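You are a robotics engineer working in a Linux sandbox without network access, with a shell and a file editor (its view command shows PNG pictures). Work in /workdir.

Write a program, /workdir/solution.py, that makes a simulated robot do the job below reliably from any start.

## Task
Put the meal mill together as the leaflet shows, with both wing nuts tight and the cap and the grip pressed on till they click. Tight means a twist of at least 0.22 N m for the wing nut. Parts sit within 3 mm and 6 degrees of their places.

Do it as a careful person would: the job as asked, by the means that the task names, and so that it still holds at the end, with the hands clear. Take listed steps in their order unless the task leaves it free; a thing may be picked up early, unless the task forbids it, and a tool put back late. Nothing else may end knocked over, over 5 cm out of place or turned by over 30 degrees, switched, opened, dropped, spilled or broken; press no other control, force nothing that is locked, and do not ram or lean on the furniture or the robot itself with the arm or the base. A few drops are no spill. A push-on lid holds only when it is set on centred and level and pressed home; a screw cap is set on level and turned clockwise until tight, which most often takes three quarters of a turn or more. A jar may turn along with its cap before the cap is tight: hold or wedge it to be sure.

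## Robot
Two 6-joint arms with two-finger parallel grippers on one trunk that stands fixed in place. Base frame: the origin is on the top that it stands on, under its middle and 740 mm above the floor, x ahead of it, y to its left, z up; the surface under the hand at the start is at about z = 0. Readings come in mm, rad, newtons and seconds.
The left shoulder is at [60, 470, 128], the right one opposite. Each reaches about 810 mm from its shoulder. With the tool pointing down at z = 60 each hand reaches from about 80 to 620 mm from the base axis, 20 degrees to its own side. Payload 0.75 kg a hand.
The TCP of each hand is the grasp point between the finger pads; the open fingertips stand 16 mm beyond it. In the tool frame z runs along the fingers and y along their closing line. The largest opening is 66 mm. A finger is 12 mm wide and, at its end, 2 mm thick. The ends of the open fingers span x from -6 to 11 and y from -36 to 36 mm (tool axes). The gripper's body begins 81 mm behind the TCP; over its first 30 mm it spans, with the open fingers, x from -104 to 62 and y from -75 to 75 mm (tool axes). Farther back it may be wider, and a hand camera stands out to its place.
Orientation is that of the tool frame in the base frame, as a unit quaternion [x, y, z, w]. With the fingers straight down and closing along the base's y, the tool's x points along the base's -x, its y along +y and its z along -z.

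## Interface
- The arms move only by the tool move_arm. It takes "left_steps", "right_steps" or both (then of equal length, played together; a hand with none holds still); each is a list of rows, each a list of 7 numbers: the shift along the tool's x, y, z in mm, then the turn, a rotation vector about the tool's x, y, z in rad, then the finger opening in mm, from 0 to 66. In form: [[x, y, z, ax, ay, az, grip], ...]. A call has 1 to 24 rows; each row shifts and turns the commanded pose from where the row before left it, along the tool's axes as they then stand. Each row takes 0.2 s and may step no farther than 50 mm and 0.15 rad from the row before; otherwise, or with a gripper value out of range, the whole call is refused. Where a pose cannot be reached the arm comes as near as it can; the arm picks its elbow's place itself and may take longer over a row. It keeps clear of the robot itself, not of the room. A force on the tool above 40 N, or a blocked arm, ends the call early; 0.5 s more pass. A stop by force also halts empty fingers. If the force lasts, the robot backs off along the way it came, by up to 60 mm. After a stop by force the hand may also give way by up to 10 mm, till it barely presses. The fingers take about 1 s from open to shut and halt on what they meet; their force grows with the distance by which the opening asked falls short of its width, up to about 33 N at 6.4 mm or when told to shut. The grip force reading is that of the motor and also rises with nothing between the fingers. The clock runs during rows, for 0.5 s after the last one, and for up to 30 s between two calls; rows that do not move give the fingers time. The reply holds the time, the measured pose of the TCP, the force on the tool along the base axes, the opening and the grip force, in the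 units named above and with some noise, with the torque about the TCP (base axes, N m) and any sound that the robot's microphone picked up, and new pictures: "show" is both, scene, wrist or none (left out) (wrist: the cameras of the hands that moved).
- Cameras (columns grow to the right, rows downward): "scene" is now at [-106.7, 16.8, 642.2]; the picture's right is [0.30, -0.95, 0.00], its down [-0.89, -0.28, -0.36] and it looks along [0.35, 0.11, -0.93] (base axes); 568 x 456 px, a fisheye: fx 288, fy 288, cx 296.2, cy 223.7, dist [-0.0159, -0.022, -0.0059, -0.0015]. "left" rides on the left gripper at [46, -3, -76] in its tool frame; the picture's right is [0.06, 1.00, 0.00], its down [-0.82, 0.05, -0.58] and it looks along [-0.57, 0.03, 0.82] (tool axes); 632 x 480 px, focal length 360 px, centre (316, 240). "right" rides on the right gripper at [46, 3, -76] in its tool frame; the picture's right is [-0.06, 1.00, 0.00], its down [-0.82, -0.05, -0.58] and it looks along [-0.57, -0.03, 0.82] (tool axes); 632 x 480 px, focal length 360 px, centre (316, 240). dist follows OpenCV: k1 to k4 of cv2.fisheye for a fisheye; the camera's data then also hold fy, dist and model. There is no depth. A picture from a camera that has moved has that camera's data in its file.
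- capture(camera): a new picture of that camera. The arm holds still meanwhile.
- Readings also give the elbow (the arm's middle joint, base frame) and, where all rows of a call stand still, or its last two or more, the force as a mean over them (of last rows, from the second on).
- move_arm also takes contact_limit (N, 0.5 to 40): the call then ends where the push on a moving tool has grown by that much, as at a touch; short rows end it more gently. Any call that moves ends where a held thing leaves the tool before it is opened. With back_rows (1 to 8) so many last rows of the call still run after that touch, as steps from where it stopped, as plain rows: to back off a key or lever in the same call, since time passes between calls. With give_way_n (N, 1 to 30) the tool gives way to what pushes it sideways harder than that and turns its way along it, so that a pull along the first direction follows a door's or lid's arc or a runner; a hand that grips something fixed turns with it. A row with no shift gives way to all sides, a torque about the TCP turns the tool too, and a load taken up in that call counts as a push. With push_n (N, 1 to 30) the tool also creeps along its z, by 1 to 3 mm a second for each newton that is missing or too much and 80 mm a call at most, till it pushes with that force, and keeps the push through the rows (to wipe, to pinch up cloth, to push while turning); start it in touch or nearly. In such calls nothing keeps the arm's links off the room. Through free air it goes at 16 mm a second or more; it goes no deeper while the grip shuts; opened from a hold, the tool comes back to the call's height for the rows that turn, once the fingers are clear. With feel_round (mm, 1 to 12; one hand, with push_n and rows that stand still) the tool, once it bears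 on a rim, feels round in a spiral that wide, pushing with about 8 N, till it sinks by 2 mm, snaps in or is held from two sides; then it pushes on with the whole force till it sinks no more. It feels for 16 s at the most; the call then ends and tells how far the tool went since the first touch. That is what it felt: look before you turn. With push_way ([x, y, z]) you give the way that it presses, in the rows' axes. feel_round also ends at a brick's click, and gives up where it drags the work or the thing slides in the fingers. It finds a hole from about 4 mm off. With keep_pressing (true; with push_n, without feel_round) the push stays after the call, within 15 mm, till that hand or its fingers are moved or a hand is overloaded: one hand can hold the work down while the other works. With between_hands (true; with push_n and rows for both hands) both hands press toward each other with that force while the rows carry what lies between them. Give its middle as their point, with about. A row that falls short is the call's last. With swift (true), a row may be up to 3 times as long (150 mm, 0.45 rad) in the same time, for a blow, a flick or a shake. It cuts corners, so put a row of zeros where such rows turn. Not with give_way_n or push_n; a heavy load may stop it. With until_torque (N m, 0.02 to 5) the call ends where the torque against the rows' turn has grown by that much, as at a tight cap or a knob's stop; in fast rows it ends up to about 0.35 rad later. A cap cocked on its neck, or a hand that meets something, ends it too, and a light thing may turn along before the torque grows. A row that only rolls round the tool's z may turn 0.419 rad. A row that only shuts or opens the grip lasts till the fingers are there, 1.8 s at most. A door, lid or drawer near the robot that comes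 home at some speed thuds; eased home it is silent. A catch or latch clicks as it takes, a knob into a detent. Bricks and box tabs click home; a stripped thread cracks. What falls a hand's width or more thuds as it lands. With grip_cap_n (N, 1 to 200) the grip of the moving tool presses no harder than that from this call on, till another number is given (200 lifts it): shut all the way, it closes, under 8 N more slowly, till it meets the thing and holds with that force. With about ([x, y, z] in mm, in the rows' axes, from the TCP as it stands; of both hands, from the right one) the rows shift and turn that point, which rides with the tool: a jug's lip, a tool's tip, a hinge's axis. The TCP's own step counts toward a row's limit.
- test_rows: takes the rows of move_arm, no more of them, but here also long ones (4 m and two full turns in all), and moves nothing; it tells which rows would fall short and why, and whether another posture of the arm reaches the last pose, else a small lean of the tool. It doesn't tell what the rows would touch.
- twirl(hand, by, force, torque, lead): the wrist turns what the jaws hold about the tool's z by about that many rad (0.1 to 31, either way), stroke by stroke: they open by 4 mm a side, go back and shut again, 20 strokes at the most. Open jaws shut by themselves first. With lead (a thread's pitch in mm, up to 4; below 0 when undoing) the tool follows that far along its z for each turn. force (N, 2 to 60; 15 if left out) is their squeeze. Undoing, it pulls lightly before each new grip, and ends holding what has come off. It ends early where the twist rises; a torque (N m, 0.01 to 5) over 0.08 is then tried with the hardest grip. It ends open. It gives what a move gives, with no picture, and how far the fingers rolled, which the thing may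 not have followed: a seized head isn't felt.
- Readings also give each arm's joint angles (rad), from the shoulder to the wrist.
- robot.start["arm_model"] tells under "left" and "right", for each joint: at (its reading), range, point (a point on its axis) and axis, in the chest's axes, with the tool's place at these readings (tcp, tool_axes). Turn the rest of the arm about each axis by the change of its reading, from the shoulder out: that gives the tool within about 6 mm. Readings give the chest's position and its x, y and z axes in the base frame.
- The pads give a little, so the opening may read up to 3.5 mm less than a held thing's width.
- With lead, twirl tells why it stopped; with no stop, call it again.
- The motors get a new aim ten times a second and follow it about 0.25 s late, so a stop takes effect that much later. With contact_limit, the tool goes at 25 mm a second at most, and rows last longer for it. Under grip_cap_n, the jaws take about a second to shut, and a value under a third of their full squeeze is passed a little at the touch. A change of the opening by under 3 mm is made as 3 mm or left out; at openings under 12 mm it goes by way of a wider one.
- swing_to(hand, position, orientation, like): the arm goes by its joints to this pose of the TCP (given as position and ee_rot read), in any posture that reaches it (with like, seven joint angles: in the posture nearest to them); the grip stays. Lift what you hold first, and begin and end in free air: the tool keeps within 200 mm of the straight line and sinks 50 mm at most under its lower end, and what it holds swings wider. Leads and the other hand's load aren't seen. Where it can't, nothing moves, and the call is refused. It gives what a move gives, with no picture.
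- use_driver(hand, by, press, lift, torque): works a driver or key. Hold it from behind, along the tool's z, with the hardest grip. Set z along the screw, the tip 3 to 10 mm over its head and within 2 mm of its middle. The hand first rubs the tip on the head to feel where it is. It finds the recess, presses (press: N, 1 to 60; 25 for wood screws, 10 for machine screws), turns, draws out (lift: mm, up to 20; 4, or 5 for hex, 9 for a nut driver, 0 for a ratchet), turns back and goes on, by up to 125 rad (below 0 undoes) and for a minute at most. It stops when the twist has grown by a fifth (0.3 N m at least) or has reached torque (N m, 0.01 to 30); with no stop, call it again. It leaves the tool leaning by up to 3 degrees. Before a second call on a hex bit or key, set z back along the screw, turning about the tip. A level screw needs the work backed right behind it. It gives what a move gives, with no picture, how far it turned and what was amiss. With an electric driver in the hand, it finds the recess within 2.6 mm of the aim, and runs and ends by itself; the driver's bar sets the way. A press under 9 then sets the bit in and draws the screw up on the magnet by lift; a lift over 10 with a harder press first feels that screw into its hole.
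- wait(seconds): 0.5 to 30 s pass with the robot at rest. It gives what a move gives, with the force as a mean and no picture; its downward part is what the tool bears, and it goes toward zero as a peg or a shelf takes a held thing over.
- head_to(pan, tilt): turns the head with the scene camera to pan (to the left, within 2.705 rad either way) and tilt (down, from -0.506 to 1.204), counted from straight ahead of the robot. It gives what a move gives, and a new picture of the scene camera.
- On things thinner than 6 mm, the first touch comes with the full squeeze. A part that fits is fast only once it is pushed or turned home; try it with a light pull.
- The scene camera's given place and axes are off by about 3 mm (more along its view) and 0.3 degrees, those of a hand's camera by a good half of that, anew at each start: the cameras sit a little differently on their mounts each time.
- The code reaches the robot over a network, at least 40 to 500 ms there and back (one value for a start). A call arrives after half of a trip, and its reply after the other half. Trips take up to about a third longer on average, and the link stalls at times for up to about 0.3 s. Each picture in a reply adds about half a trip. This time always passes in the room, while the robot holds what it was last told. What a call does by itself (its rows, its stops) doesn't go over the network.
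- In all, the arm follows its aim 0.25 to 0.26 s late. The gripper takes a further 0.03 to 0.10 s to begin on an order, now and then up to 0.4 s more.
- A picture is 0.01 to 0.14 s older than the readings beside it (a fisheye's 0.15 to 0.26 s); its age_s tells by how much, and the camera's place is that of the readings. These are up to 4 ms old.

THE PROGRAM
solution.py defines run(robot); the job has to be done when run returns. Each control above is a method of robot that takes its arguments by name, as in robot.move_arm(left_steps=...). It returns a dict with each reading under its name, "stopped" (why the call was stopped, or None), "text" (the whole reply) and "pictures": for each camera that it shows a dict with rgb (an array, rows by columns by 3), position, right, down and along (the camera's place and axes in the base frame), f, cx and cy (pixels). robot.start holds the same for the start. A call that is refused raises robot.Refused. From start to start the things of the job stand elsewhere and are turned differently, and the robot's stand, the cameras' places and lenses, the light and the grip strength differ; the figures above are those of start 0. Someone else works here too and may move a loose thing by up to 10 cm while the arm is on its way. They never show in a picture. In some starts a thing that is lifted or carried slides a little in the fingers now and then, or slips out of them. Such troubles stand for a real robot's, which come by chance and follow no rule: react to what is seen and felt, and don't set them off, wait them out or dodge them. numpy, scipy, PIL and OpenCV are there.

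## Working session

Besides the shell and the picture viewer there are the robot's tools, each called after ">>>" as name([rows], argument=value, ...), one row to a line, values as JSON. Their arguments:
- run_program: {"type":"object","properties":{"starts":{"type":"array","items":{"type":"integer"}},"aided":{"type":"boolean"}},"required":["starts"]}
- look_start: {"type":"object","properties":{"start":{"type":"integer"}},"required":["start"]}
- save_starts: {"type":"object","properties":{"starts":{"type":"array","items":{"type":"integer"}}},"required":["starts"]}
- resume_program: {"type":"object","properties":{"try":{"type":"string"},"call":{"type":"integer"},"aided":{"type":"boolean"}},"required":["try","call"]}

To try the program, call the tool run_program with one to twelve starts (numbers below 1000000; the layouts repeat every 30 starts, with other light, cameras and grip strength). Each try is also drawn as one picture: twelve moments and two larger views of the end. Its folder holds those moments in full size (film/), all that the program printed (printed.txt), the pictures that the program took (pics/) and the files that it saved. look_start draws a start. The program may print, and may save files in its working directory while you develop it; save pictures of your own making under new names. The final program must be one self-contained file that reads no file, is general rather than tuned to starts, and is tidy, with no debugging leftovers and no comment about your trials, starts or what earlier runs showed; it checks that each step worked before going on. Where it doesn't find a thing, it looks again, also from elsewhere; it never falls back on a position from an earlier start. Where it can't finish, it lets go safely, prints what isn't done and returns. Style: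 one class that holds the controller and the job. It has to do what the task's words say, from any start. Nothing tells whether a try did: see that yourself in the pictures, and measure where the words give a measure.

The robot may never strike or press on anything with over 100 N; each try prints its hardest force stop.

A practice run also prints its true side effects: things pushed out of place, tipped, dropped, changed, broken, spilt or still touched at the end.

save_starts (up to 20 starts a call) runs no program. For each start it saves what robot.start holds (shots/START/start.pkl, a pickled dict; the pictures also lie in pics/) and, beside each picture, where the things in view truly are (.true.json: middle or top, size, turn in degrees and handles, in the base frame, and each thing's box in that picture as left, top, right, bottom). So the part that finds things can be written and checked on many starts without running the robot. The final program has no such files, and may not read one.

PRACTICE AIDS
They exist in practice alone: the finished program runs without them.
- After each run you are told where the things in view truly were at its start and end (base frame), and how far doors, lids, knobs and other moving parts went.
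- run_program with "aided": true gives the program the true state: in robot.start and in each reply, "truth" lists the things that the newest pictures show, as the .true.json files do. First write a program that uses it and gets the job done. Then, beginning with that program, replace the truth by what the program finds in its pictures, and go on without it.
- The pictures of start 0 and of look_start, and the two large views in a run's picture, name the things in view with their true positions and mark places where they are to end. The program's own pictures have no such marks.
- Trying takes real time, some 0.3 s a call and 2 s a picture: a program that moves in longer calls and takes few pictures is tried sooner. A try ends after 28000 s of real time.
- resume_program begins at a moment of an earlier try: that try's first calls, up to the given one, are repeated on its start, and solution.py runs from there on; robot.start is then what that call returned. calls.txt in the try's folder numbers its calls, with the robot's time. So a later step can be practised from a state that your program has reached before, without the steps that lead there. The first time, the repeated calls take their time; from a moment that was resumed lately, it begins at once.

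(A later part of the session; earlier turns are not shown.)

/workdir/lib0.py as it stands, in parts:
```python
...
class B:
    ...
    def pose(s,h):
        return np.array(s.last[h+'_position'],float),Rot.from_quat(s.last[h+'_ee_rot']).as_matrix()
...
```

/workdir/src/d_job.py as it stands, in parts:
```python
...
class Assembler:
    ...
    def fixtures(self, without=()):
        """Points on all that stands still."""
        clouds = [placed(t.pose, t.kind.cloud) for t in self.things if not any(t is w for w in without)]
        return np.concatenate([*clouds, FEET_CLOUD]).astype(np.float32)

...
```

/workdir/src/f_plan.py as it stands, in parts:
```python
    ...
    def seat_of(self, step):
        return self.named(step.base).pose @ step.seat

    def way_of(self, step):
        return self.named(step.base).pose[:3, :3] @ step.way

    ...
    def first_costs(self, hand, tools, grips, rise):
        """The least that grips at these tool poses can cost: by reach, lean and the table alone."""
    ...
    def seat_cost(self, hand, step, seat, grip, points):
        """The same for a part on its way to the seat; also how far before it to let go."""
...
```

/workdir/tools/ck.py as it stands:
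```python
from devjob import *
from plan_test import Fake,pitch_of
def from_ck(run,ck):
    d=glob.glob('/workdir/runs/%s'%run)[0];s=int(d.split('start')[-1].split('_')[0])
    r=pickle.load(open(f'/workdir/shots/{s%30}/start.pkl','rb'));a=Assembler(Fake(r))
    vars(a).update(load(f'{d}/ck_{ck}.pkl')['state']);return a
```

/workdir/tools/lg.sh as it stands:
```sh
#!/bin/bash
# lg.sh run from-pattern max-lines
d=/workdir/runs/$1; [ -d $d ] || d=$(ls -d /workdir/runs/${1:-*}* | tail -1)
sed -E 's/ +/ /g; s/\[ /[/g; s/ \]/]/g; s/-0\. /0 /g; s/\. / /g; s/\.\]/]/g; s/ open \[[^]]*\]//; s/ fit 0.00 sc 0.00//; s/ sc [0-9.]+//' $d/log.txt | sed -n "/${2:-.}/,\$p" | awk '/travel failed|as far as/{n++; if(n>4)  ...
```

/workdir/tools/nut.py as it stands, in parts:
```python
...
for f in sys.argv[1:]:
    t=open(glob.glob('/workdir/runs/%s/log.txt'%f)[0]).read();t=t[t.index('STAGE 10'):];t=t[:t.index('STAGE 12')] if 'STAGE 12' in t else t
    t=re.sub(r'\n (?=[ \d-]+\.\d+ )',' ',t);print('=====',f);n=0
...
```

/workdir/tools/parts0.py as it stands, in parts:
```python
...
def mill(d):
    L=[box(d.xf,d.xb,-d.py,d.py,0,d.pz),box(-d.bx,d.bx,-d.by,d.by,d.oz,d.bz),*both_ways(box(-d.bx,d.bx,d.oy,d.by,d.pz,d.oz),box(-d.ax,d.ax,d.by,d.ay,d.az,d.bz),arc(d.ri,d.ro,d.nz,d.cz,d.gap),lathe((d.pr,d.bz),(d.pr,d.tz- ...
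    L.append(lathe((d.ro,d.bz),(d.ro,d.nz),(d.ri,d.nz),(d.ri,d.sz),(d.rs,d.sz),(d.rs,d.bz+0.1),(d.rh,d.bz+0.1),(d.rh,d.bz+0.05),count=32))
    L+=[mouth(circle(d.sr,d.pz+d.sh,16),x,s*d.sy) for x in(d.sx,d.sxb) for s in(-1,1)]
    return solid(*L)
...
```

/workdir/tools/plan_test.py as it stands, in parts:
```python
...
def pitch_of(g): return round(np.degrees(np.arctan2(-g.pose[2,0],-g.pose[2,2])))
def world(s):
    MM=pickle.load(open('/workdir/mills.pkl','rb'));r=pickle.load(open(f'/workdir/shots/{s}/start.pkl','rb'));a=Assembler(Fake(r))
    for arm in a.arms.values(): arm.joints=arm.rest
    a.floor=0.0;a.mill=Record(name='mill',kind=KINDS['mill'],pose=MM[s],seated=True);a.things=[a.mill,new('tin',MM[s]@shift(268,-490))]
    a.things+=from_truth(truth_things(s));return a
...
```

```bash
cd /workdir && cat src/c_see.py; cat tools/show.py
```

```text
# -------------------------------------------------------------------------- pictures


def camera_pose(picture):
    pose = shift(*picture['position'])
    pose[:3, :3] = Rotation.from_matrix(np.c_[picture['right'], picture['down'], picture['along']]).as_matrix()
    return pose


def project(view, points):
    """The pixels of points that are given in the camera's frame."""
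    if view.dist is None:
        return points[..., :2] / points[..., 2:] * view.focal + view.centre
    angle = np.arctan2(norm(points[..., :2], axis=-1, keepdims=True), points[..., 2:])
    radius = angle * np.polyval([*view.dist[::-1], 1], angle**2)
    return unit(points[..., :2]) * radius * view.focal + view.centre


def pixels_of(view, points):
    return project(view, placed(inv(view.pose), points))


def ground(view, pixels, z=0.0):
    """Where the rays through some pixels meet the level z."""
    flat = (np.asarray(pixels, float) - view.centre) / view.focal
    if view.dist is not None:
        angle = radius = norm(flat, axis=-1, keepdims=True)
        for _ in range(8):
            angle = np.minimum(radius / np.polyval([*view.dist[::-1], 1], angle**2), 1.5)
        flat = unit(flat) * np.tan(angle)
    rays = np.concatenate([flat, np.ones_like(flat[..., :1])], -1) @ view.pose[:3, :3].T
    return view.pose[:3, 3] + rays * (z - view.pose[2, 3]) / np.minimum(rays[..., 2:], -1e-6)


def in_picture(view, pixels, border=4):
    size = np.array(view.image.shape[1::-1])
    return ((pixels >= border) & (pixels < size - border - 1)).all(-1)


def facing(mesh, pose):
    """The triangles that face the camera, of a mesh posed in the camera's frame."""
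    triangles = placed(pose, mesh.corners)[mesh.triangles]
    a, b, c = triangles.transpose(1, 0, 2)
    return triangles[((np.cross(b - a, c - a) * a).sum(1) < 0) & (triangles[..., 2].min(1) > 1)]


def hidden(points, triangles):
    """Which points lie behind any of the triangles, both in the camera's frame."""
    out = np.zeros(len(points), bool)
    if not len(points):
        return out
    spots, flat = points[:, :2] / points[:, 2:], triangles[..., :2] / triangles[..., 2:]
    near = ((flat.max(1) > spots.min(0)) & (flat.min(1) < spots.max(0))).all(1)
    flat, depths = flat[near], triangles[near, :, 2]
    low, high, x, y = flat.min(1), flat.max(1), spots[:, :1], spots[:, 1:]
    i, j = np.nonzero((x > low[:, 0]) & (x < high[:, 0]) & (y > low[:, 1]) & (y < high[:, 1]))
    d = flat[j] - spots[i, None]
    share = d[:, [1, 2, 0], 0] * d[:, [2, 0, 1], 1] - d[:, [1, 2, 0], 1] * d[:, [2, 0, 1], 0]
    share /= share.sum(1, keepdims=True) - 1e-18
    depth = 1 / ((share / depths[j]).sum(1) + 1e-12)
    out[i[(share.min(1) >= 0) & (depth < points[i, 2] - 0.7)]] = True
    return out


def outline(view, mesh, pose, screens=(), spacing=3.0):
    """Points along the edges that a camera sees of a mesh, with their pixels and normals."""
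    seen = inv(view.pose) @ pose
    starts, ends = placed(seen, mesh.corners)[mesh.edges.T]
    front = (mesh.normals @ seen[:3, :3].T * starts[:, None]).sum(2) < 0
    shown = (front[:, 0] != front[:, 1]) | (mesh.sharp & front.all(1))
    edge = np.nonzero(shown & (starts[:, 2] > 5) & (ends[:, 2] > 5))[0]
    lengths = norm(project(view, starts[edge]) - project(view, ends[edge]), axis=1).clip(1e-6, 900)
    marks = np.arange(spacing / 2, lengths.sum(), spacing)
    which = np.searchsorted(lengths.cumsum(), marks)
    edge, share = edge[which], 1 - (lengths.cumsum()[which] - marks) / lengths[which]
    points = starts[edge] + (ends - starts)[edge] * share[:, None]
    bare = ~hidden(points, facing(mesh, seen))
    keep = np.nonzero(bare & in_picture(view, project(view, points)))[0]
    if screens:
        keep = keep[~hidden(points[keep], np.concatenate(screens))]
    edge, share, points = edge[keep], share[keep], points[keep]
    pixels = project(view, points)
    along = unit(project(view, points + 0.1 * unit(ends - starts)[edge]) - pixels)
    return Record(points=placed(inv(seen), points), pixels=pixels, edge=edge, share=share,
                  outward=unit(mesh.normals[edge].sum(1)), normals=along[:, ::-1] * (-1, 1), shown=len(keep) / max(1, bare.sum()))


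def find_edges(view, line, reach):
    """For each point of an outline the likeliest edge across it, and that edge's weight."""
    steps = np.arange(-reach - 1, reach + 1.01, 0.5)
    across = line.pixels[:, None] + steps[:, None] * line.normals[:, None]
    along = (line.normals[:, ::-1] * (1, -1))[:, None]
    colours = sum(cv2.remap(view.image, (across + k * along).astype(np.float32), None, cv2.INTER_LINEAR,
                            borderMode=cv2.BORDER_REPLICATE) for k in (-1.5, 0, 1.5)) / 3
    slope = 100 * norm(colours[:, 2:] - colours[:, :-2], axis=2) / (colours[:, 1:-1].mean(2) + 40)
    before, here, after, steps = slope[:, :-2], slope[:, 1:-1], slope[:, 2:], steps[2:-2]
    merit = (here >= before) * (here > after) * np.sqrt(here) * np.exp(-0.5 * (steps / (0.6 * reach)) ** 2)
    best = np.arange(len(merit)), merit.argmax(1)
    curve = np.minimum(before[best] - 2 * here[best] + after[best], -1e-6)
    offset = np.clip(steps[best[1]] + 0.25 * (before[best] - after[best]) / curve, -reach, reach)
    weight = np.clip((here[best] - 2.5) / 8, 0, 1) * (merit[best] > 0)
    return line.pixels + offset[:, None] * line.normals, weight


def loose(item, sigma, pivot=None, anchor=None):
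    """Lets refine move a thing or a view away from anchor: sigma holds for the axes of the frame pivot."""
    pivot = shift(*item.pose[:3, 3]) if pivot is None else pivot
    rest = inv(pivot) @ (item.pose if anchor is None else anchor)
    return Record(item=item, pivot=pivot, rest=rest, step=step_of(inv(pivot) @ item.pose @ inv(rest)),
                  sigma=np.maximum(sigma, 1e-6))


def refine(views, things, freedoms, reaches=(6, 4, 3, 2, 2), screens=(), focus=None, search=0):
    """Moves the loose things and views till the things' outlines lie on the pictures' edges.

    Edges near the point focus count most. With search, each outline is first sought as a
    whole within so many pixels. Each thing is left with its count of outline points and
    the share of them that fit.
    """
    prior = np.concatenate([free.sigma for free in freedoms]) ** -2.0
    for whole, reach in [(True, search)] * (search > 0) + [(False, reach) for reach in reaches]:
        matches = []
        for view in views:
            faces = [(t, facing(t.kind.mesh, inv(view.pose) @ t.pose)) for t in (*things, *screens)]
            for thing in things:
                covers = [f for t, f in faces if t is not thing]
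                line = outline(view, thing.kind.mesh, thing.pose, [*view.screens, *covers],
                               max(3.0, 1.4 * scale_at(view, thing.pose[:3, 3])))
                if whole:
                    offset, score = best_shift(view, thing.kind, thing.pose, reach, covers)
                    matches.append((view, thing, line, line.pixels + offset, np.full(len(line.pixels), score)))
                elif len(line.points):
                    matches.append((view, thing, line, *find_edges(view, line, reach)))
        scale = max(0.5, reach / 4)
        for _ in range(3):
            for thing in things:
                thing.count = thing.hits = 0
            normal, pull = np.diag(prior), prior * np.concatenate([free.step for free in freedoms])
            for view, thing, line, goal, weight in matches:
                world = placed(thing.pose, line.points)
                miss = ((pixels_of(view, world + np.r_[np.zeros((1, 3)), 0.01 * np.eye(3)][:, None]) - goal)
                        * line.normals).sum(2)
                miss, slope = miss[0], (miss[1:] - miss[0]).T / 0.01
                jacobian = np.zeros((len(miss), len(freedoms), 6))
                for i, free in enumerate(freedoms):
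                    if free.item is thing or free.item is view:
                        push = slope @ free.pivot[:3, :3] * (1 if free.item is thing else -1)
                        lever = placed(inv(free.pivot), world) - free.step[:3]
                        jacobian[:, i] = np.c_[push, np.cross(lever, push)]
                jacobian = jacobian.reshape(len(miss), len(prior))
                trust = weight / (1 + (miss / scale) ** 2) ** 2 / (3 * scale**2)
                if focus is not None:
                    trust /= 1 + (norm(world - focus, axis=1) / 60) ** 2
                # Blur makes a thing look a little thicker or thinner, which tells nothing of its place.
                swell = (slope * (line.outward @ thing.pose[:3, :3].T)).sum(1)
                weighted = trust[:, None] * (jacobian - np.outer(swell, (trust * swell) @ jacobian)
                                             / (trust @ swell**2 + 0.12**-2))
                normal += weighted.T @ jacobian
                pull += weighted.T @ miss
                thing.count += len(miss)
                thing.hits += weight[abs(miss) < 0.9].sum()
            for free, change in zip(freedoms, np.linalg.solve(normal, pull).reshape(-1, 6)):
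                free.step = free.step - change
                free.item.pose = free.pivot @ nudge(free.step) @ free.rest
    for thing in things:
        thing.fit = thing.hits / max(thing.count, 20)


WAYS_IN = (((6, 4, 3, 2), 0), ((20, 14, 10, 7, 5, 3, 2), 0), ((7, 5, 3, 2), 22))


def improve(views, thing, sigma, pivot, hops, screens=()):
    """Refits a thing from each of some hops away, to get it off edges that are not its own.

    A hop is a step in the frame pivot, or an angle about the thing's own axis.
    """
    first, best = thing.pose, Record(merit=-np.inf)
    for number, hop in enumerate([None] * len(WAYS_IN) + hops):
        if hop is None:
            thing.pose = first
        else:
            thing.pose = pivot @ nudge(hop) @ inv(pivot) @ best.pose if np.ndim(hop) else best.pose @ rz(hop)
        reaches, search = WAYS_IN[number] if hop is None else ((9, 5, 3, 2), 0)
        refine(views, [thing], [loose(thing, sigma, pivot, first)], reaches, screens, search=search)
        count = count if number else thing.count
        moved = placed(thing.pose, thing.kind.mesh.corners) - placed(first, thing.kind.mesh.corners)
        merit = 2 * thing.hits / (thing.count + count + 20) - 0.002 * norm(moved, axis=1).mean()
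        if merit > best.merit + 0.01:
            best = Record(merit=merit, pose=thing.pose, fit=thing.fit)
    thing.pose, thing.fit = best.pose, best.fit


def hops_for(kind, *steps):
    """Hops both ways along (axis, size) steps, and turns for a kind that is not round."""
    turns = [] if kind.order == ROUND else np.array([13, 8, 4]) / max(kind.radius, 30)
    return [sign * hop for hop in (*(np.eye(6)[axis] * size for axis, size in steps), *turns) for sign in (1, -1)]


def edge_map(image):
    """For each pixel the direction of its edge, as a vector of twice the angle."""
    gx, gy = (cv2.Sobel(image, cv2.CV_32F, *way) / 8 for way in ((1, 0), (0, 1)))
    xx, xy, yy = (gx * gx).sum(2), (gx * gy).sum(2), (gy * gy).sum(2)
    strength = np.clip((100 * np.sqrt(xx + yy) / (image.mean(2) + 40) - 2.5) / 10, 0, 1)
    weight = strength / (np.hypot(xx - yy, 2 * xy) + 1e-6)
    return cv2.GaussianBlur(np.dstack([(xx - yy) * weight, 2 * xy * weight]), (0, 0), 0.8)


def silhouette(view, triangles):
    """The mask that some triangles, in the camera's frame, cover in the picture."""
    mask = np.zeros(view.image.shape[:2], np.uint8)
    for corners in np.round(project(view, triangles).clip(-2000, 2000) * 16).astype(np.int32):
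        cv2.fillConvexPoly(mask, corners, 1, shift=4)
    return mask


def best_shift(view, kind, pose, reach, covers=()):
    """The shift in pixels at which a thing at this pose matches the picture best, and how well.

    The match counts the edges and, for a kind that has a colour, how that fills it.
    """
    line = outline(view, kind.mesh, pose, [*view.screens, *covers], spacing=2.0)
    if len(line.pixels) < 12:
        return np.zeros(2), 0.0
    spots = np.round(line.pixels).astype(int)
    low, size = spots.min(0) - 4, np.ptp(spots, axis=0) + 9
    nx, ny = line.normals.T
    pattern = np.zeros((size[1], size[0], 3), np.float32)
    np.add.at(pattern, tuple((spots - low).T[::-1]), np.c_[nx * nx - ny * ny, 2 * nx * ny, 0 * nx] / len(nx))

    def window(layer, grow):
        return cv2.warpAffine(layer, np.c_[np.eye(2), grow - low], tuple(map(int, size + 2 * grow)))

    layers = np.dstack([window(view.edges, reach), window(view.colours.get(kind.colour, view.clear), reach)])
    if kind.colour:
        mask, clear = window(silhouette(view, facing(kind.paint, inv(view.pose) @ pose)), 0), window(view.clear, 0)
        inside = cv2.erode(mask, np.ones((3, 3))) * clear
        around = (cv2.dilate(mask, np.ones((7, 7))) - mask) * clear
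        pattern[..., 2] = inside / (inside.sum() + 1) - around / (around.sum() + 1)
        pattern *= np.float32([0.62, 0.62, 0.38])
    scores = cv2.matchTemplate(layers, pattern, cv2.TM_CCORR)
    y, x = np.unravel_index(scores.argmax(), scores.shape)
    return np.array([x - reach, y - reach], float), max(0.0, scores[y, x]) * min(1.0, line.shown / 0.6) ** 0.5


def above(values, limit, softness=0.08):
    return np.clip((values - limit) / softness + 0.5, 0, 1)


def colour_maps(image, clear, table):
    """How well each pixel matches each of the things' colours, judged against the table's."""
    colour = (image + 3) / (table + 3)
    value = colour.max(2)
    coarse = cv2.resize(np.where(clear > 0, value, 1), None, fx=0.1, fy=0.1, interpolation=cv2.INTER_AREA)
    value /= cv2.resize(percentile_filter(coarse, 70, 21).clip(0.6, 1.5), value.shape[::-1])
    green, blue = colour[..., 1] / colour[..., 0], colour[..., 2] / colour[..., 1]
    grey = above(green + 0.35 * (0.38 - value).clip(0), 0.87) * above(blue, 0.82)
    warm = above(green, 0.56) * above(0.9, green)
    maps = {'dark': grey * above(0.58, value, 0.25), 'steel': grey * above(0.86, value, 0.2),
            'gold': above(green, 0.56) * above(0.6, blue, 0.14), 'red': above(0.56, green),
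            'wood': warm * above(blue, 0.54) * above(0.84, blue) * above(value, 0.58, 0.2),
            'brown': warm * above(blue, 0.66) * above(0.8, value, 0.2)}
    return {name: (match * clear).astype(np.float32) for name, match in maps.items()}


def scale_at(view, point):
    """Pixels per mm."""
    return view.focal / norm(point - view.pose[:3, 3])


def middle_of(thing):
    return placed(thing.pose, thing.kind.middle)


def match(views, kind, pose, reach=0):
    """How well a thing at this pose suits the views, from 0 to about 1."""
    return np.mean([best_shift(view, kind, pose, reach)[1] for view in views])


def agreement(view, mesh, pose):
    """How much of a mesh's outline at this pose the picture bears out, less how much it does not."""
    line = outline(view, mesh, pose, view.screens, 2.0)
    (nx, ny), (x, y) = line.normals.T, np.round(line.pixels).astype(int).T
    return ((view.edges[y, x] * np.c_[nx * nx - ny * ny, 2 * nx * ny]).sum(1).clip(-0.1, 0.35) - 0.03).sum()


def best_turn(views, thing):
    """Turns a thing about its own axis to where its lugs, ears or corners suit the views best."""
    kind = thing.kind
    poses = thing.pose @ rz(np.arange(0, 2 * pi / kind.order, min(0.1, 2.0 / kind.radius)))
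    thing.pose = max(poses, key=lambda pose: sum(agreement(view, kind.mesh, pose) for view in views))


def locate(views, thing, starts, reach, sigma, level=True, keep=2, slack=0.0):
    """Tries a thing near each of the start poses and leaves it where it suits the views best.

    From a start it may shift by reach mm: on its level, or else across the first view.
    The other views may be out by about slack mm; they are returned as they then stand.
    """
    view, kind, trials = views[0], thing.kind, []
    for pose in starts:
        middle = placed(pose, kind.middle)
        scale = scale_at(view, middle)
        offset, score = best_shift(view, kind, pose, int(reach * scale))
        moved = (ground(view, pixels_of(view, middle) + offset, middle[2]) - middle if level
                 else view.pose[:3, :2] @ offset / scale)
        trials.append((score, shift(*moved) @ pose))
    results, axes = [], []
    for _, pose in sorted(trials, key=lambda trial: -trial[0]):
        alike = [axis @ pose[:3, 2] for axis in axes if abs(axis[2] - pose[2, 2]) < 0.5]
        if sum(same > 0 for same in alike) >= keep or len(alike) > keep:
            continue
        thing.pose, seen = pose, [view, *(Record(**vars(other)) for other in views[1:])]
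        axes.append(pose[:3, 2])
        eased = [loose(other, (slack, slack, slack, 0, 0, 0)) for other in seen[1:] if slack]
        refine(seen, [thing], [loose(thing, sigma, shift(*middle_of(thing))), *eased], (6, 4, 3, 2),
               search=int(4 * slack * scale))
        strain = sum(norm(free.step) ** 2 for free in eased) / (30 * slack**2 + 1e-9)
        results.append((np.sqrt(match(seen, kind, thing.pose) * thing.fit) / (1 + strain), thing.fit, thing.pose, seen))
    thing.score, thing.fit, thing.pose, seen = max(results, key=lambda result: result[0])
    return seen


def resting_poses(kind, x, y, z=0.0, step=20, rests=None):
    """The ways that a thing can rest with its middle over a spot, in turns of step degrees."""
    poses = []
    for rest in rests or kind.rests:
        span = 360 // kind.order if abs(rest[2, 2]) > 0.9 else 360
        poses += [shift(x, y, z) @ rz(radians(yaw)) @ rest for yaw in range(0, span, step)]
    return poses


def leaning_poses(thing, rises=(6, 12, 20)):
    """A thing's pose, and those in which it leans on something with one side."""
    middle, corners, poses = shift(*middle_of(thing)), thing.kind.mesh.corners, [thing.pose]
    for rise, heading in product(rises, radians(np.arange(0, 360, 45))):
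        pose = middle @ rz(heading) @ ry(rise / (2 * thing.kind.radius)) @ rz(-heading) @ inv(middle) @ thing.pose
        poses.append(shift(z=placed(thing.pose, corners)[:, 2].min() - placed(pose, corners)[:, 2].min()) @ pose)
    return poses


CELL = 3.0


def sample(view, layer, points):
    """The values of a layer of the picture at a grid of points; 0 outside of it."""
    seen = placed(inv(view.pose), points)
    return cv2.remap(layer, project(view, seen).astype(np.float32), None, cv2.INTER_LINEAR) * (seen[..., 2] > 1)


def cover(view, thing, level=-1.0):
    """Where a thing, or what it has above a level, shows in a picture, with a small margin."""
    triangles = facing(thing.kind.mesh, inv(view.pose) @ thing.pose)
    triangles = triangles[placed(view.pose, triangles)[..., 2].max(1) > level]
    return cv2.dilate(silhouette(view, triangles), np.ones((7, 7))) > 0


def explain(view, thing):
    """Takes a known thing's edges and its colour out of a picture."""
    view.edges[cover(view, thing, 10)] = 0
    whole = cover(view, thing)
    for colour in ('dark', 'steel') if thing.kind.colour in ('dark', 'steel') else (thing.kind.colour,):
        view.colours[colour][whole] = 0


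def colour_vote(views, colour, points):
    """For a grid of points, the share of the views that show a colour there."""
    total, weights = 0.0, 0.1
    for view in views:
        rays = view.pose[:3, 3] - points
        weight = (unit(rays)[..., 2] - 0.4).clip(0, 1) * (400 / norm(rays, axis=-1)) ** 2
        total = total + weight * sample(view, view.colours[colour] * view.open, points)
        weights = weights + weight * sample(view, view.open, points)
    return (total / weights).astype(np.float32)


def footprint(kind, pose):
    """A pattern of cells around a thing's middle: what it covers from above, less a band around that."""
    half = int(kind.radius / CELL) + 4
    mask = np.zeros((2 * half + 1,) * 2, np.uint8)
    corners = (placed(pose, kind.mesh.corners) - placed(pose, kind.middle))[:, 1::-1] / CELL + half
    for triangle in np.round(corners * 16).astype(np.int32)[kind.mesh.triangles]:
        cv2.fillConvexPoly(mask, triangle, 1, shift=4)
    band = cv2.dilate(mask, np.ones((7, 7))) - cv2.dilate(mask, np.ones((3, 3)))
    return (mask / mask.sum() - 0.7 * band / band.sum()).astype(np.float32)


def likely_spots(kind, votes, cells, count):
    """The points at which a kind's footprint, as it could rest, suits any of the votes best."""
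    best = np.max([cv2.filter2D(vote, -1, footprint(kind, pose), borderType=cv2.BORDER_CONSTANT)
                   for pose in resting_poses(kind, 0, 0, step=15) for vote in votes], axis=0)
    found = []
    while len(found) < count and best.max() > 0.12:
        at = np.unravel_index(best.argmax(), best.shape)
        found.append(np.append(cells[at], placed(kind.rests[0], kind.middle)[2]))
        best[norm(cells - cells[at], axis=-1) < 12 + kind.radius / 2] = 0
    return found
"show.py run scale crop name n n n ... : overlays of the believed poses"
from devjob import *
run,s,crop,name=sys.argv[1],float(sys.argv[2]),int(sys.argv[3]),sys.argv[4];ims=[];lab=[]
for a in sys.argv[5:]:
    v=load_view(run,int(a.rstrip('bn')));L=v.before if a.endswith('b') else v.after
    if a.endswith('b'): v.pose=v.pose0
    T=[Record(name=n,kind=KINDS[n],pose=p) for n,p,_ in L if hasattr(KINDS[n],'mesh')]
    c=[t for t in T if t.name==name]
    c.sort(key=lambda t:norm(placed(inv(v.pose),middle_of(t))[:2]));T=c+[t for t in T if t.name!=name]
    at=placed(c[0].pose,(0,0,0) if name=='shaft' and a.endswith('x') else c[0].kind.middle) if c else None
    ims.append(draw(v,T,s,crop or None,at=at,dots=not a.endswith('n')));lab.append(f'{a} {v.camera} {v.tag}')
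mont(ims,'/workdir/view/a.png',min(len(ims),max(1,1900//ims[0].shape[1])),1,lab)
```

```bash
cd /workdir && W=140 tools/lg.sh 031_start19 "STAGE 11" 400 | grep -v -E "settled|views|hold moved" | head -32;  W=140 tools/lg.sh 031_start8 "STAGE 11" 400 | grep -v -E "settled|views|hold moved" | head -32
```

```text
STAGE 11 wing nut
 1275 inspect wing nut d=[-0.8 2.5 -0.1] r=[-15.6 9 0.2] fit 0.87 [1273, 1275]
 plan wing nut left pitch 57 final False moves 2 drop 0 to [305 181 8] 0.8s
 1278 pre-grasp d=[0.2 -1.1 -0.5] r=[0.1 0 0] fit 0.86 [1278]
 1280 grasp d=[0 0.9 -0.5] r=[0.2 0.2 -0.3] 
 1283 in hand d=[-0.2 -0.5 -1] r=[0.4 -0.1 -0.5] fit 0.89 [1283]
 1287 set down d=[-0.6 0.1 -1.4] r=[0.1 -0.3 -0.1] fit 0.93 [1285]
 1293 inspect wing nut d=[1.4 0.3 -0.2] r=[9.6 15.2 -4.4] fit 0.85 [1291, 1293]
 plan wing nut left pitch 45 final False moves 2 drop 0 to [91 98 8] 0.7s
 1296 pre-grasp d=[-0.8 0.1 -0.9] r=[0 0.1 0.1] fit 0.85 [1296]
 1298 grasp d=[0.5 -0.2 1.3] r=[0.2 0.1 -0.1] 
 1301 in hand d=[-0.2 0.1 -1.1] r=[0.2 0.4 0] fit 0.81 [1301]
 1305 set down d=[-0.3 0.7 -0.8] r=[-0.1 0 -0] fit 0.90 [1303]
 1312 inspect wing nut d=[1.4 1.5 -0.2] r=[-15.6 9 0.1] fit 0.75 [1309, 1312]
 plan wing nut left pitch 57 final False moves 2 drop 0 to [91 98 8] 0.8s
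 1315 pre-grasp d=[-0.3 0.5 -0.1] r=[-0.1 0 0.8] fit 0.67 [1315]
 1319 grasp d=[1.1 0.1 -0.4] r=[0.1 -0.4 0.3] 
 1322 in hand d=[-0.1 -0.3 -1.6] r=[-0.4 -0.3 -0.7] fit 0.72 [1322]
 1326 set down d=[0.5 -0.3 -0.9] r=[0.1 0.1 0.3] fit 0.82 [1324]
 1332 inspect wing nut d=[0.8 0.9 -0.2] r=[-15.6 9 -0.1] fit 0.83 [1330, 1332]
 plan wing nut left pitch 57 final False moves 2 drop 0 to [91 98 8] 0.7s
 1335 pre-grasp d=[0.2 0.4 -0.3] r=[-0.1 0 -0.1] fit 0.69 [1335]
 1338 grasp d=[0.2 -0.4 0.9] r=[-0.1 -0.2 0.2] 
 1341 in hand d=[-0.6 -0.9 -1.3] r=[0.5 -0.3 -0.1] fit 0.73 [1341]
 1345 set down d=[0.9 0.4 0.2] r=[-0.4 -0.1 -0.1] fit 0.84 [1343]
 1351 inspect wing nut d=[1.6 1.2 -0.2] r=[-15.5 9.1 -0.8] fit 0.69 [1349, 1351]
 plan wing nut left pitch 57 final False moves 2 drop 0 to [91 98 8] 0.8s
 1354 pre-grasp d=[0 1.2 0.1] r=[-0.1 0 0.7] fit 0.71 [1354]
 1356 grasp d=[-0.8 -0.2 -0.2] r=[-0.2 0.3 0.4] 
 1359 in hand d=[0 -0.1 -1.6] r=[-0.6 -0.3 0.4] fit 0.68 [1359]
 1363 set down d=[-1.1 0.8 -0.8] r=[0.1 0 -0.1] fit 0.81 [1361]
 1369 inspect wing nut d=[-3 -2.2 -0.2] r=[16 -8.3 5] fit 0.85 [1367, 1369]
STAGE 11 wing nut
 1170 inspect wing nut d=[-7.2 -0.3 -0.1] r=[-9.2 -15.5 -1.6] fit 0.53 [1168, 1170]
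 plan wing nut left pitch 57 final False moves 2 drop 0 to [421 94 8] 1.0s
 1173 pre-grasp d=[4.9 1.3 -1.8] r=[0 0 1] fit 0.87 [1173]
 1175 grasp d=[0.8 0.3 -0.1] r=[-0.3 0.1 0.1] 
 1178 in hand d=[0.5 -1.5 -0.3] r=[0.5 1.9 0.5] fit 0.87 [1178]
 1183 set down d=[1.1 -1.9 0.4] r=[0 -0.3 -0.2] fit 0.89 [1181]
 1190 inspect wing nut d=[1.6 -1.4 -0.1] r=[-15.7 -8.8 -1.8] fit 0.49 [1187, 1190]
 plan wing nut left pitch 45 final False moves 2 drop 0 to [421 94 8] 0.8s
 1193 pre-grasp d=[-1.9 1.9 -2] r=[0 0 -0] fit 0.85 [1193]
 1196 grasp d=[-0.2 -0.5 -0.4] r=[0.2 0.2 -0.3] 
 1199 in hand d=[1.1 0.3 0.8] r=[0.9 -0.2 -0.4] fit 0.88 [1199]
 1203 set down d=[-1.2 -0.8 -0] r=[-0.3 -0.2 -0.2] fit 0.87 [1201]
 1210 inspect wing nut d=[2.5 -4.7 -0] r=[15.8 8.6 -2.6] fit 0.52 [1207, 1210]
 plan wing nut left pitch 57 final False moves 2 drop 0 to [421 94 8] 0.7s
 1215 pre-grasp d=[-2.8 2.1 -1.4] r=[0 0 -0.6] fit 0.87 [1215]
 1217 grasp d=[0.2 -0.1 0.1] r=[0.1 0 -0.2] 
 1220 in hand d=[0.9 0.6 -0.1] r=[-0.6 -0.9 -0.5] fit 0.92 [1220]
 1224 set down d=[0.8 1.9 0.6] r=[0.2 0 0] fit 0.93 [1222]
 1230 inspect wing nut d=[5.3 3.5 0] r=[15.7 8.7 -2.1] fit 0.50 [1228, 1230]
 plan wing nut left pitch 57 final False moves 2 drop 0 to [421 94 8] 0.7s
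 1233 pre-grasp d=[-3 -3 0.1] r=[0 0 -0.3] fit 0.83 [1233]
 1235 grasp d=[1.2 0 0.2] r=[0.2 0.2 0.2] 
 1238 in hand d=[0.8 0.9 -1.1] r=[-0.9 -0.9 -0.6] fit 0.83 [1238]
 1242 set down d=[1.3 2.6 -1.2] r=[0.1 -0.3 -0.1] fit 0.90 [1240]
 1249 inspect wing nut d=[1.6 3.4 -0.1] r=[-15.6 -8.9 -0.5] fit 0.50 [1246, 1249]
 plan wing nut left pitch 45 final False moves 2 drop 0 to [421 94 8] 0.8s
 1252 pre-grasp d=[-1.7 1.6 -1.7] r=[0 0 -0.1] fit 0.85 [1252]
 1255 grasp d=[0.5 0.5 -0.4] r=[0.2 0.2 0.1] 
 1258 in hand d=[0.8 0.7 0.7] r=[0.2 -0.7 -0.6] fit 0.88 [1258]
 1262 set down d=[-0.5 -0.5 -0.3] r=[-0.4 -0.3 0.1] fit 0.85 [1260]
 1268 inspect wing nut d=[-2.1 2.5 0] r=[0 0 0.2] fit 0.51 [1266, 1268]
```

```bash
cd /workdir && export OMP_NUM_THREADS=1 OPENBLAS_NUM_THREADS=1 && cat > /tmp/t2.py <<'EOF'
import sys;sys.path[:0]=['/workdir/tools']
from ck import *
from plan_test import world
K=KINDS['wing nut']
print(len(K.grips),[(g.width,pitch_of(g)) for g in K.grips if g.width==37])
for s in (0,8,19,13,3,7,12):
    a=world(s)
    for i,st in enumerate(STAGES[:12]):
        l=[t for t in a.things if t.name==st.name and not t.seated]
        if not l: continue
        t=l[0]
        if i>=10:
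            pts=a.fixtures([t]);out=[]
            seats=a.seat_of(st)@rz(np.arange(24)*2*pi/24)
            for hand in SIDE:
                for g in K.grips:
                    if g.width==37 and g.pose[0,1]>0:
                        c=a.first_costs(hand,(seats@g.pose)[None],[g],-st.entry*a.way_of(st))[0]
                        n=sum(a.seat_cost(hand,st,seats[k],g,pts)[0]<np.inf for k in np.nonzero(c<np.inf)[0])
                        out.append('%s%d:%d/%d'%(hand[0],pitch_of(g),n,(c<np.inf).sum()))
            print(s,a.mill.pose[:2,3].round(),i,' '.join(out))
        t.pose=a.seat_of(st);t.seated=True
EOF
python /tmp/t2.py
```

```text
58 [(37, -84), (37, -72), (37, -60), (37, 62), (37, 72), (37, 84), (37, -84), (37, -72), (37, -60), (37, 62), (37, 72), (37, 84)]
0 [340. -27.] 10 l-84:13/14 l-72:10/11 l-60:10/10 l62:10/10 l72:10/11 l84:13/14 r-84:3/10 r-72:3/8 r-60:4/8 r62:4/8 r72:4/8 r84:3/9
0 [340. -27.] 11 l-84:3/8 l-72:3/8 l-60:2/6 l62:2/6 l72:2/7 l84:3/8 r-84:13/13 r-72:11/12 r-60:11/12 r62:11/12 r72:11/12 r84:12/12
8 [ 342. -138.] 10 l-84:8/8 l-72:8/8 l-60:8/8 l62:8/8 l72:8/8 l84:8/8 r-84:6/12 r-72:6/12 r-60:7/12 r62:7/12 r72:7/12 r84:6/12
8 [ 342. -138.] 11 l-84:1/3 l-72:0/2 l-60:0/0 l62:0/0 l72:0/3 l84:1/3 r-84:11/12 r-72:11/12 r-60:12/14 r62:12/14 r72:11/12 r84:11/12
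19 [ 332. -131.] 10 l-84:10/10 l-72:8/8 l-60:8/8 l62:8/8 l72:8/8 l84:10/10 r-84:6/12 r-72:6/12 r-60:7/12 r62:7/12 r72:7/12 r84:6/12
19 [ 332. -131.] 11 l-84:1/3 l-72:0/2 l-60:0/1 l62:0/2 l72:0/2 l84:1/3 r-84:11/12 r-72:12/13 r-60:12/14 r62:12/14 r72:12/13 r84:11/12
13 [345.  74.] 10 l-84:11/12 l-72:11/12 l-60:12/14 l62:12/13 l72:12/12 l84:11/12 r-84:1/5 r-72:1/4 r-60:2/6 r62:2/6 r72:2/4 r84:1/5
13 [345.  74.] 11 l-84:5/12 l-72:4/10 l-60:5/9 l62:5/9 l72:5/10 l84:5/12 r-84:10/11 r-72:10/10 r-60:10/10 r62:10/10 r72:9/9 r84:10/11
3 [341. -28.] 10 l-84:13/14 l-72:10/11 l-60:10/10 l62:10/10 l72:10/11 l84:13/14 r-84:3/9 r-72:3/8 r-60:4/8 r62:4/8 r72:4/8 r84:3/9
3 [341. -28.] 11 l-84:3/8 l-72:2/6 l-60:2/6 l62:2/6 l72:2/6 l84:3/8 r-84:13/14 r-72:11/12 r-60:11/12 r62:11/12 r72:11/12 r84:13/14
7 [336. -28.] 10 l-84:13/14 l-72:10/11 l-60:10/10 l62:10/10 l72:10/11 l84:12/14 r-84:3/10 r-72:3/8 r-60:4/8 r62:4/8 r72:4/8 r84:3/10
7 [336. -28.] 11 l-84:3/8 l-72:3/8 l-60:2/6 l62:2/6 l72:3/8 l84:3/8 r-84:12/12 r-72:12/13 r-60:12/13 r62:12/13 r72:12/13 r84:12/12
12 [347. -33.] 10 l-84:12/13 l-72:10/10 l-60:10/10 l62:10/10 l72:10/10 l84:12/13 r-84:3/10 r-72:3/8 r-60:4/9 r62:4/8 r72:4/8 r84:3/9
12 [347. -33.] 11 l-84:3/8 l-72:2/6 l-60:2/6 l62:2/6 l72:2/6 l84:3/8 r-84:13/14 r-72:11/12 r-60:11/12 r62:11/12 r72:11/12 r84:13/14
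```

```bash
cd /workdir && for r in runs/02[6-9]* runs/03*; do grep -A4 -H "plan wing nut" $r/log.txt | sed -E 's/ +/ /g; s#runs/##; s#/log.txt##' | grep -E "plan|in hand|bad width" | head -7 | cut -c1-125; done | head -70
```

```text
028_start2: plan wing nut left pitch -72 final False moves 1 drop 0 to [473. 269. 8.] 0.6s
028_start2: plan wing nut right pitch 45 final False moves 1 drop 0 to [ 92. -205. 8.] 0.5s
028_start2: plan wing nut left pitch 45 final False moves 1 drop 0 to [101. -80. 8.] 0.5s
028_start2: plan wing nut right pitch -60 final False moves 1 drop 0 to [ 221. -120. 8.] 0.5s
028_start2: plan wing nut right pitch -72 final False moves 1 drop 0 to [ 211. -251. 8.] 0.5s
029_start13: plan wing nut right pitch 50 final False moves 1 drop 0 to [ 302. -111. 0.] 0.3s
029_start13- 88 in hand d=[ 1. 0.5 -0.7] r=[ 0.1 0.5 -0.3] fit 0.83 sc 0.75 open [66.0, 36.9] [88]
029_start13: plan wing nut left pitch 47 final True moves 1 drop 0 to [0. 0. 0.] 0.2s
029_start13- 1102 in hand d=[-0.3 1.9 -1.7] r=[ 0.2 -0.3 0.2] fit 0.87 sc 0.86 open [36.9, 65.7] [1102]
029_start13: plan wing nut NONE 0.1s
029_start13: plan wing nut NONE 0.2s
029_start13: plan wing nut NONE 0.2s
029_start2: plan wing nut right pitch -72 final False moves 1 drop 0 to [ 190. -296. 8.] 0.7s
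029_start2- 128 in hand d=[-0.3 0.1 -0.9] r=[-0.3 -0.5 -1. ] fit 0.82 sc 0.70 open [65.9, 10.6] [128]
029_start7: plan wing nut left pitch 50 final True moves 1 drop 0 to [0. 0. 0.] 0.2s
029_start7- 665 in hand d=[-0.2 2.3 -2. ] r=[ 0. -0.1 0.5] fit 0.76 sc 0.70 open [36.7, 33.3] [665]
029_start7: plan wing nut right pitch 84 final True moves 1 drop 0 to [0. 0. 0.] 0.2s
029_start7- 1045 in hand d=[ 0.2 -0. -1.5] r=[ 0.1 -0.4 -0.1] fit 0.71 sc 0.71 open [65.8, 36.7] [1045]
031_start0: plan wing nut left pitch 50 final True moves 1 drop 0 to [0. 0. 0.] 0.2s
031_start0- 916 in hand d=[-0. 1.1 -2. ] r=[-0.1 0.2 -0.6] fit 0.86 sc 0.69 open [36.8, 65.6] [916]
031_start0: plan wing nut left pitch 47 final True moves 1 drop 0 to [-0. -0. 0.] 2.1s
031_start0: plan wing nut left pitch 50 final True moves 1 drop 0 to [-0. -0. 0.] 2.0s
031_start0- 1644 in hand d=[ 0.8 -0.3 -2. ] r=[ 0.3 0.4 -0.5] fit 0.89 sc 0.70 open [36.8, 65.6] [1644]
031_start13: plan wing nut left pitch 50 final False moves 1 drop 0 to [223. 170. 0.] 0.3s
031_start13- 86 in hand d=[ 0.4 -0. -0.9] r=[-0. 0.1 -0.1] fit 0.90 sc 0.80 open [36.9, 66.0] [86]
031_start13: plan wing nut left pitch 47 final True moves 1 drop 0 to [0. 0. 0.] 0.2s
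031_start13- 645 in hand d=[ -0.2 1. -12.7] r=[-18.8 -4.2 0. ] fit 0.79 sc 0.78 open [36.9, 65.7] [645]
031_start13: plan wing nut left pitch -24 final True moves 1 drop 0 to [0. 0. 0.] 0.2s
031_start13- 843 in hand d=[ 0.8 -0.2 -0.8] r=[-0.1 -0.1 -0.1] fit 0.80 sc 0.84 open [36.9, 65.7] [843]
031_start19: plan wing nut left pitch 57 final False moves 2 drop 0 to [252. 297. 8.] 2.7s
031_start19- 757 in hand d=[ 0. 0. -1.1] r=[1.2 0.2 0.6] fit 0.83 sc 0.90 open [10.5, 33.2] [757]
031_start19: plan wing nut left pitch 45 final False moves 2 drop 0 to [389. 86. 8.] 0.7s
031_start19- 776 in hand d=[-0.2 -0.4 -1.4] r=[-0.7 0.1 -0.5] fit 0.74 sc 0.70 open [10.5, 33.2] [776]
031_start19: plan wing nut left pitch -40 final True moves 1 drop 0 to [0. 0. 0.] 1.7s
031_start19- 797 in hand d=[ 0.9 -0.6 -0. ] r=[ 0.1 -0.6 -0.6] fit 0.90 sc 0.81 open [36.7, 33.2] [797]
031_start19: plan wing nut left pitch 57 final False moves 2 drop 0 to [305. 181. 8.] 0.8s
031_start8: plan wing nut left pitch -96 final False moves 1 drop 0 to [372. 299. 8.] 0.6s
031_start8- 85 in hand d=[-0.9 0.6 -0.2] r=[ 0.8 -0.3 0. ] fit 0.86 sc 0.74 open [10.2, 66.0] [85]
031_start8: plan wing nut left pitch 57 final False moves 2 drop 0 to [162. 289. 8.] 2.3s
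031_start8- 817 in hand d=[ 0. 1.1 -0.4] r=[ 0.4 -1.3 -0.7] fit 0.86 sc 0.77 open [10.5, 65.7] [817]
031_start8: plan wing nut left pitch 57 final False moves 2 drop 0 to [417. 280. 8.] 2.3s
031_start8- 840 in hand d=[-1. -0.6 -0.1] r=[ 0.8 0.1 -0.6] fit 0.88 sc 0.80 open [10.5, 65.7] [840]
031_start8: plan wing nut left pitch 57 final False moves 2 drop 0 to [206. 0. 8.] 0.7s
```

```bash
cd /workdir && for r in runs/02[0-9]* runs/03*; do echo -n "$(basename $r) "; grep -h "CHECKPOINT" $r/log.txt 2>/dev/null | sed -n '1p;$p' | awk '{printf "%s call %s real %s robot %s clock %s | ", $2,$4,$6,$8,$10}'; echo; done | tail -32; free -m; nproc
```

```text
020_start0 0 call 73 real 145 robot 137) clock 203 | end call 356 real 671 robot 637) clock 757 | 
021_start0 5 call 304 real 0 robot 0) clock 636 | end call 407 real 243 robot 222) clock 862 | 
022_start0 5 call 304 real 0 robot 0) clock 636 | end call 661 real 636 robot 584) clock 1291 | 
023_start0 5 call 304 real 0 robot 0) clock 636 | end call 359 real 144 robot 127) clock 755 | 
024_start0 5 call 304 real 0 robot 0) clock 636 | end call 459 real 407 robot 361) clock 1021 | 
025_start1 0 call 75 real 186 robot 170) clock 207 | end call 75 real 186 robot 170) clock 207 | 
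025_start15 0 call 71 real 184 robot 169) clock 207 | end call 71 real 184 robot 169) clock 207 | 
025_start3 0 call 78 real 191 robot 177) clock 211 | end call 78 real 191 robot 177) clock 211 | 
025_start7 0 call 80 real 190 robot 174) clock 212 | end call 80 real 190 robot 174) clock 212 | 
026_start0 8 call 445 real 0 robot 0) clock 975 | end call 636 real 308 robot 272) clock 1160 | 
027_start0 end call 24 real 36 robot 36) clock 55 | end call 24 real 36 robot 36) clock 55 | 
028_start0 found call 73 real 210 robot 159) clock 210 | end call 576 real 1451 robot 1191) clock 1539 | 
028_start1 found call 78 real 209 robot 161) clock 215 | end call 528 real 1262 robot 1065) clock 1340 | 
028_start2 found call 72 real 202 robot 144) clock 189 | end call 333 real 760 robot 638) clock 856 | 
029_start0 found call 75 real 245 robot 140) clock 210 | end call 1494 real 3145 robot 2767) clock 3500 | 
029_start1 found call 75 real 236 robot 138) clock 208 | end call 924 real 2560 robot 2248) clock 2206 | 
029_start13 found call 74 real 230 robot 131) clock 194 | end call 1219 real 1635 robot 1370) clock 1788 | 
029_start2 found call 76 real 214 robot 131) clock 192 | end call 675 real 1271 robot 1085) clock 1484 | 
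029_start4 found call 72 real 234 robot 134) clock 198 | end call 592 real 1238 robot 1035) clock 1443 | 
029_start7 found call 78 real 246 robot 145) clock 219 | end call 1749 real 3884 robot 3529) clock 4119 | 
030_start0 found call 73 real 211 robot 144) clock 200 | end call 146 real 360 robot 289) clock 402 | 
030_start12 found call 72 real 196 robot 137) clock 185 | end call 147 real 338 robot 275) clock 378 | 
030_start18 found call 77 real 203 robot 147) clock 204 | end call 151 real 355 robot 295) clock 413 | 
030_start28 found call 73 real 199 robot 135) clock 184 | end call 143 real 328 robot 260) clock 359 | 
030_start4 found call 74 real 210 robot 143) clock 199 | end call 152 real 367 robot 295) clock 422 | 
030_start9 found call 73 real 201 robot 138) clock 188 | end call 145 real 340 robot 273) clock 377 | 
031_start0 found call 77 real 296 robot 207) clock 223 | end call 2085 real 6393 robot 5952) clock 5628 | 
031_start13 found call 72 real 293 robot 182) clock 190 | end call 1544 real 4697 robot 4379) clock 3930 | 
031_start19 found call 71 real 253 robot 181) clock 190 | end call 1589 real 4351 robot 4040) clock 3660 | 
031_start24 found call 79 real 298 robot 193) clock 201 | end call 1754 real 4458 robot 4025) clock 3668 | 
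031_start6 found call 79 real 295 robot 196) clock 204 | end call 303 real 915 robot 726) clock 794 | 
031_start8 found call 71 real 269 robot 167) clock 177 | end call 1473 real 3738 robot 3351) clock 3150 | 
               total        used        free      shared  buff/cache   available
Mem:            3984         376        3541          13         309        3608
Swap:              0           0           0
2
```

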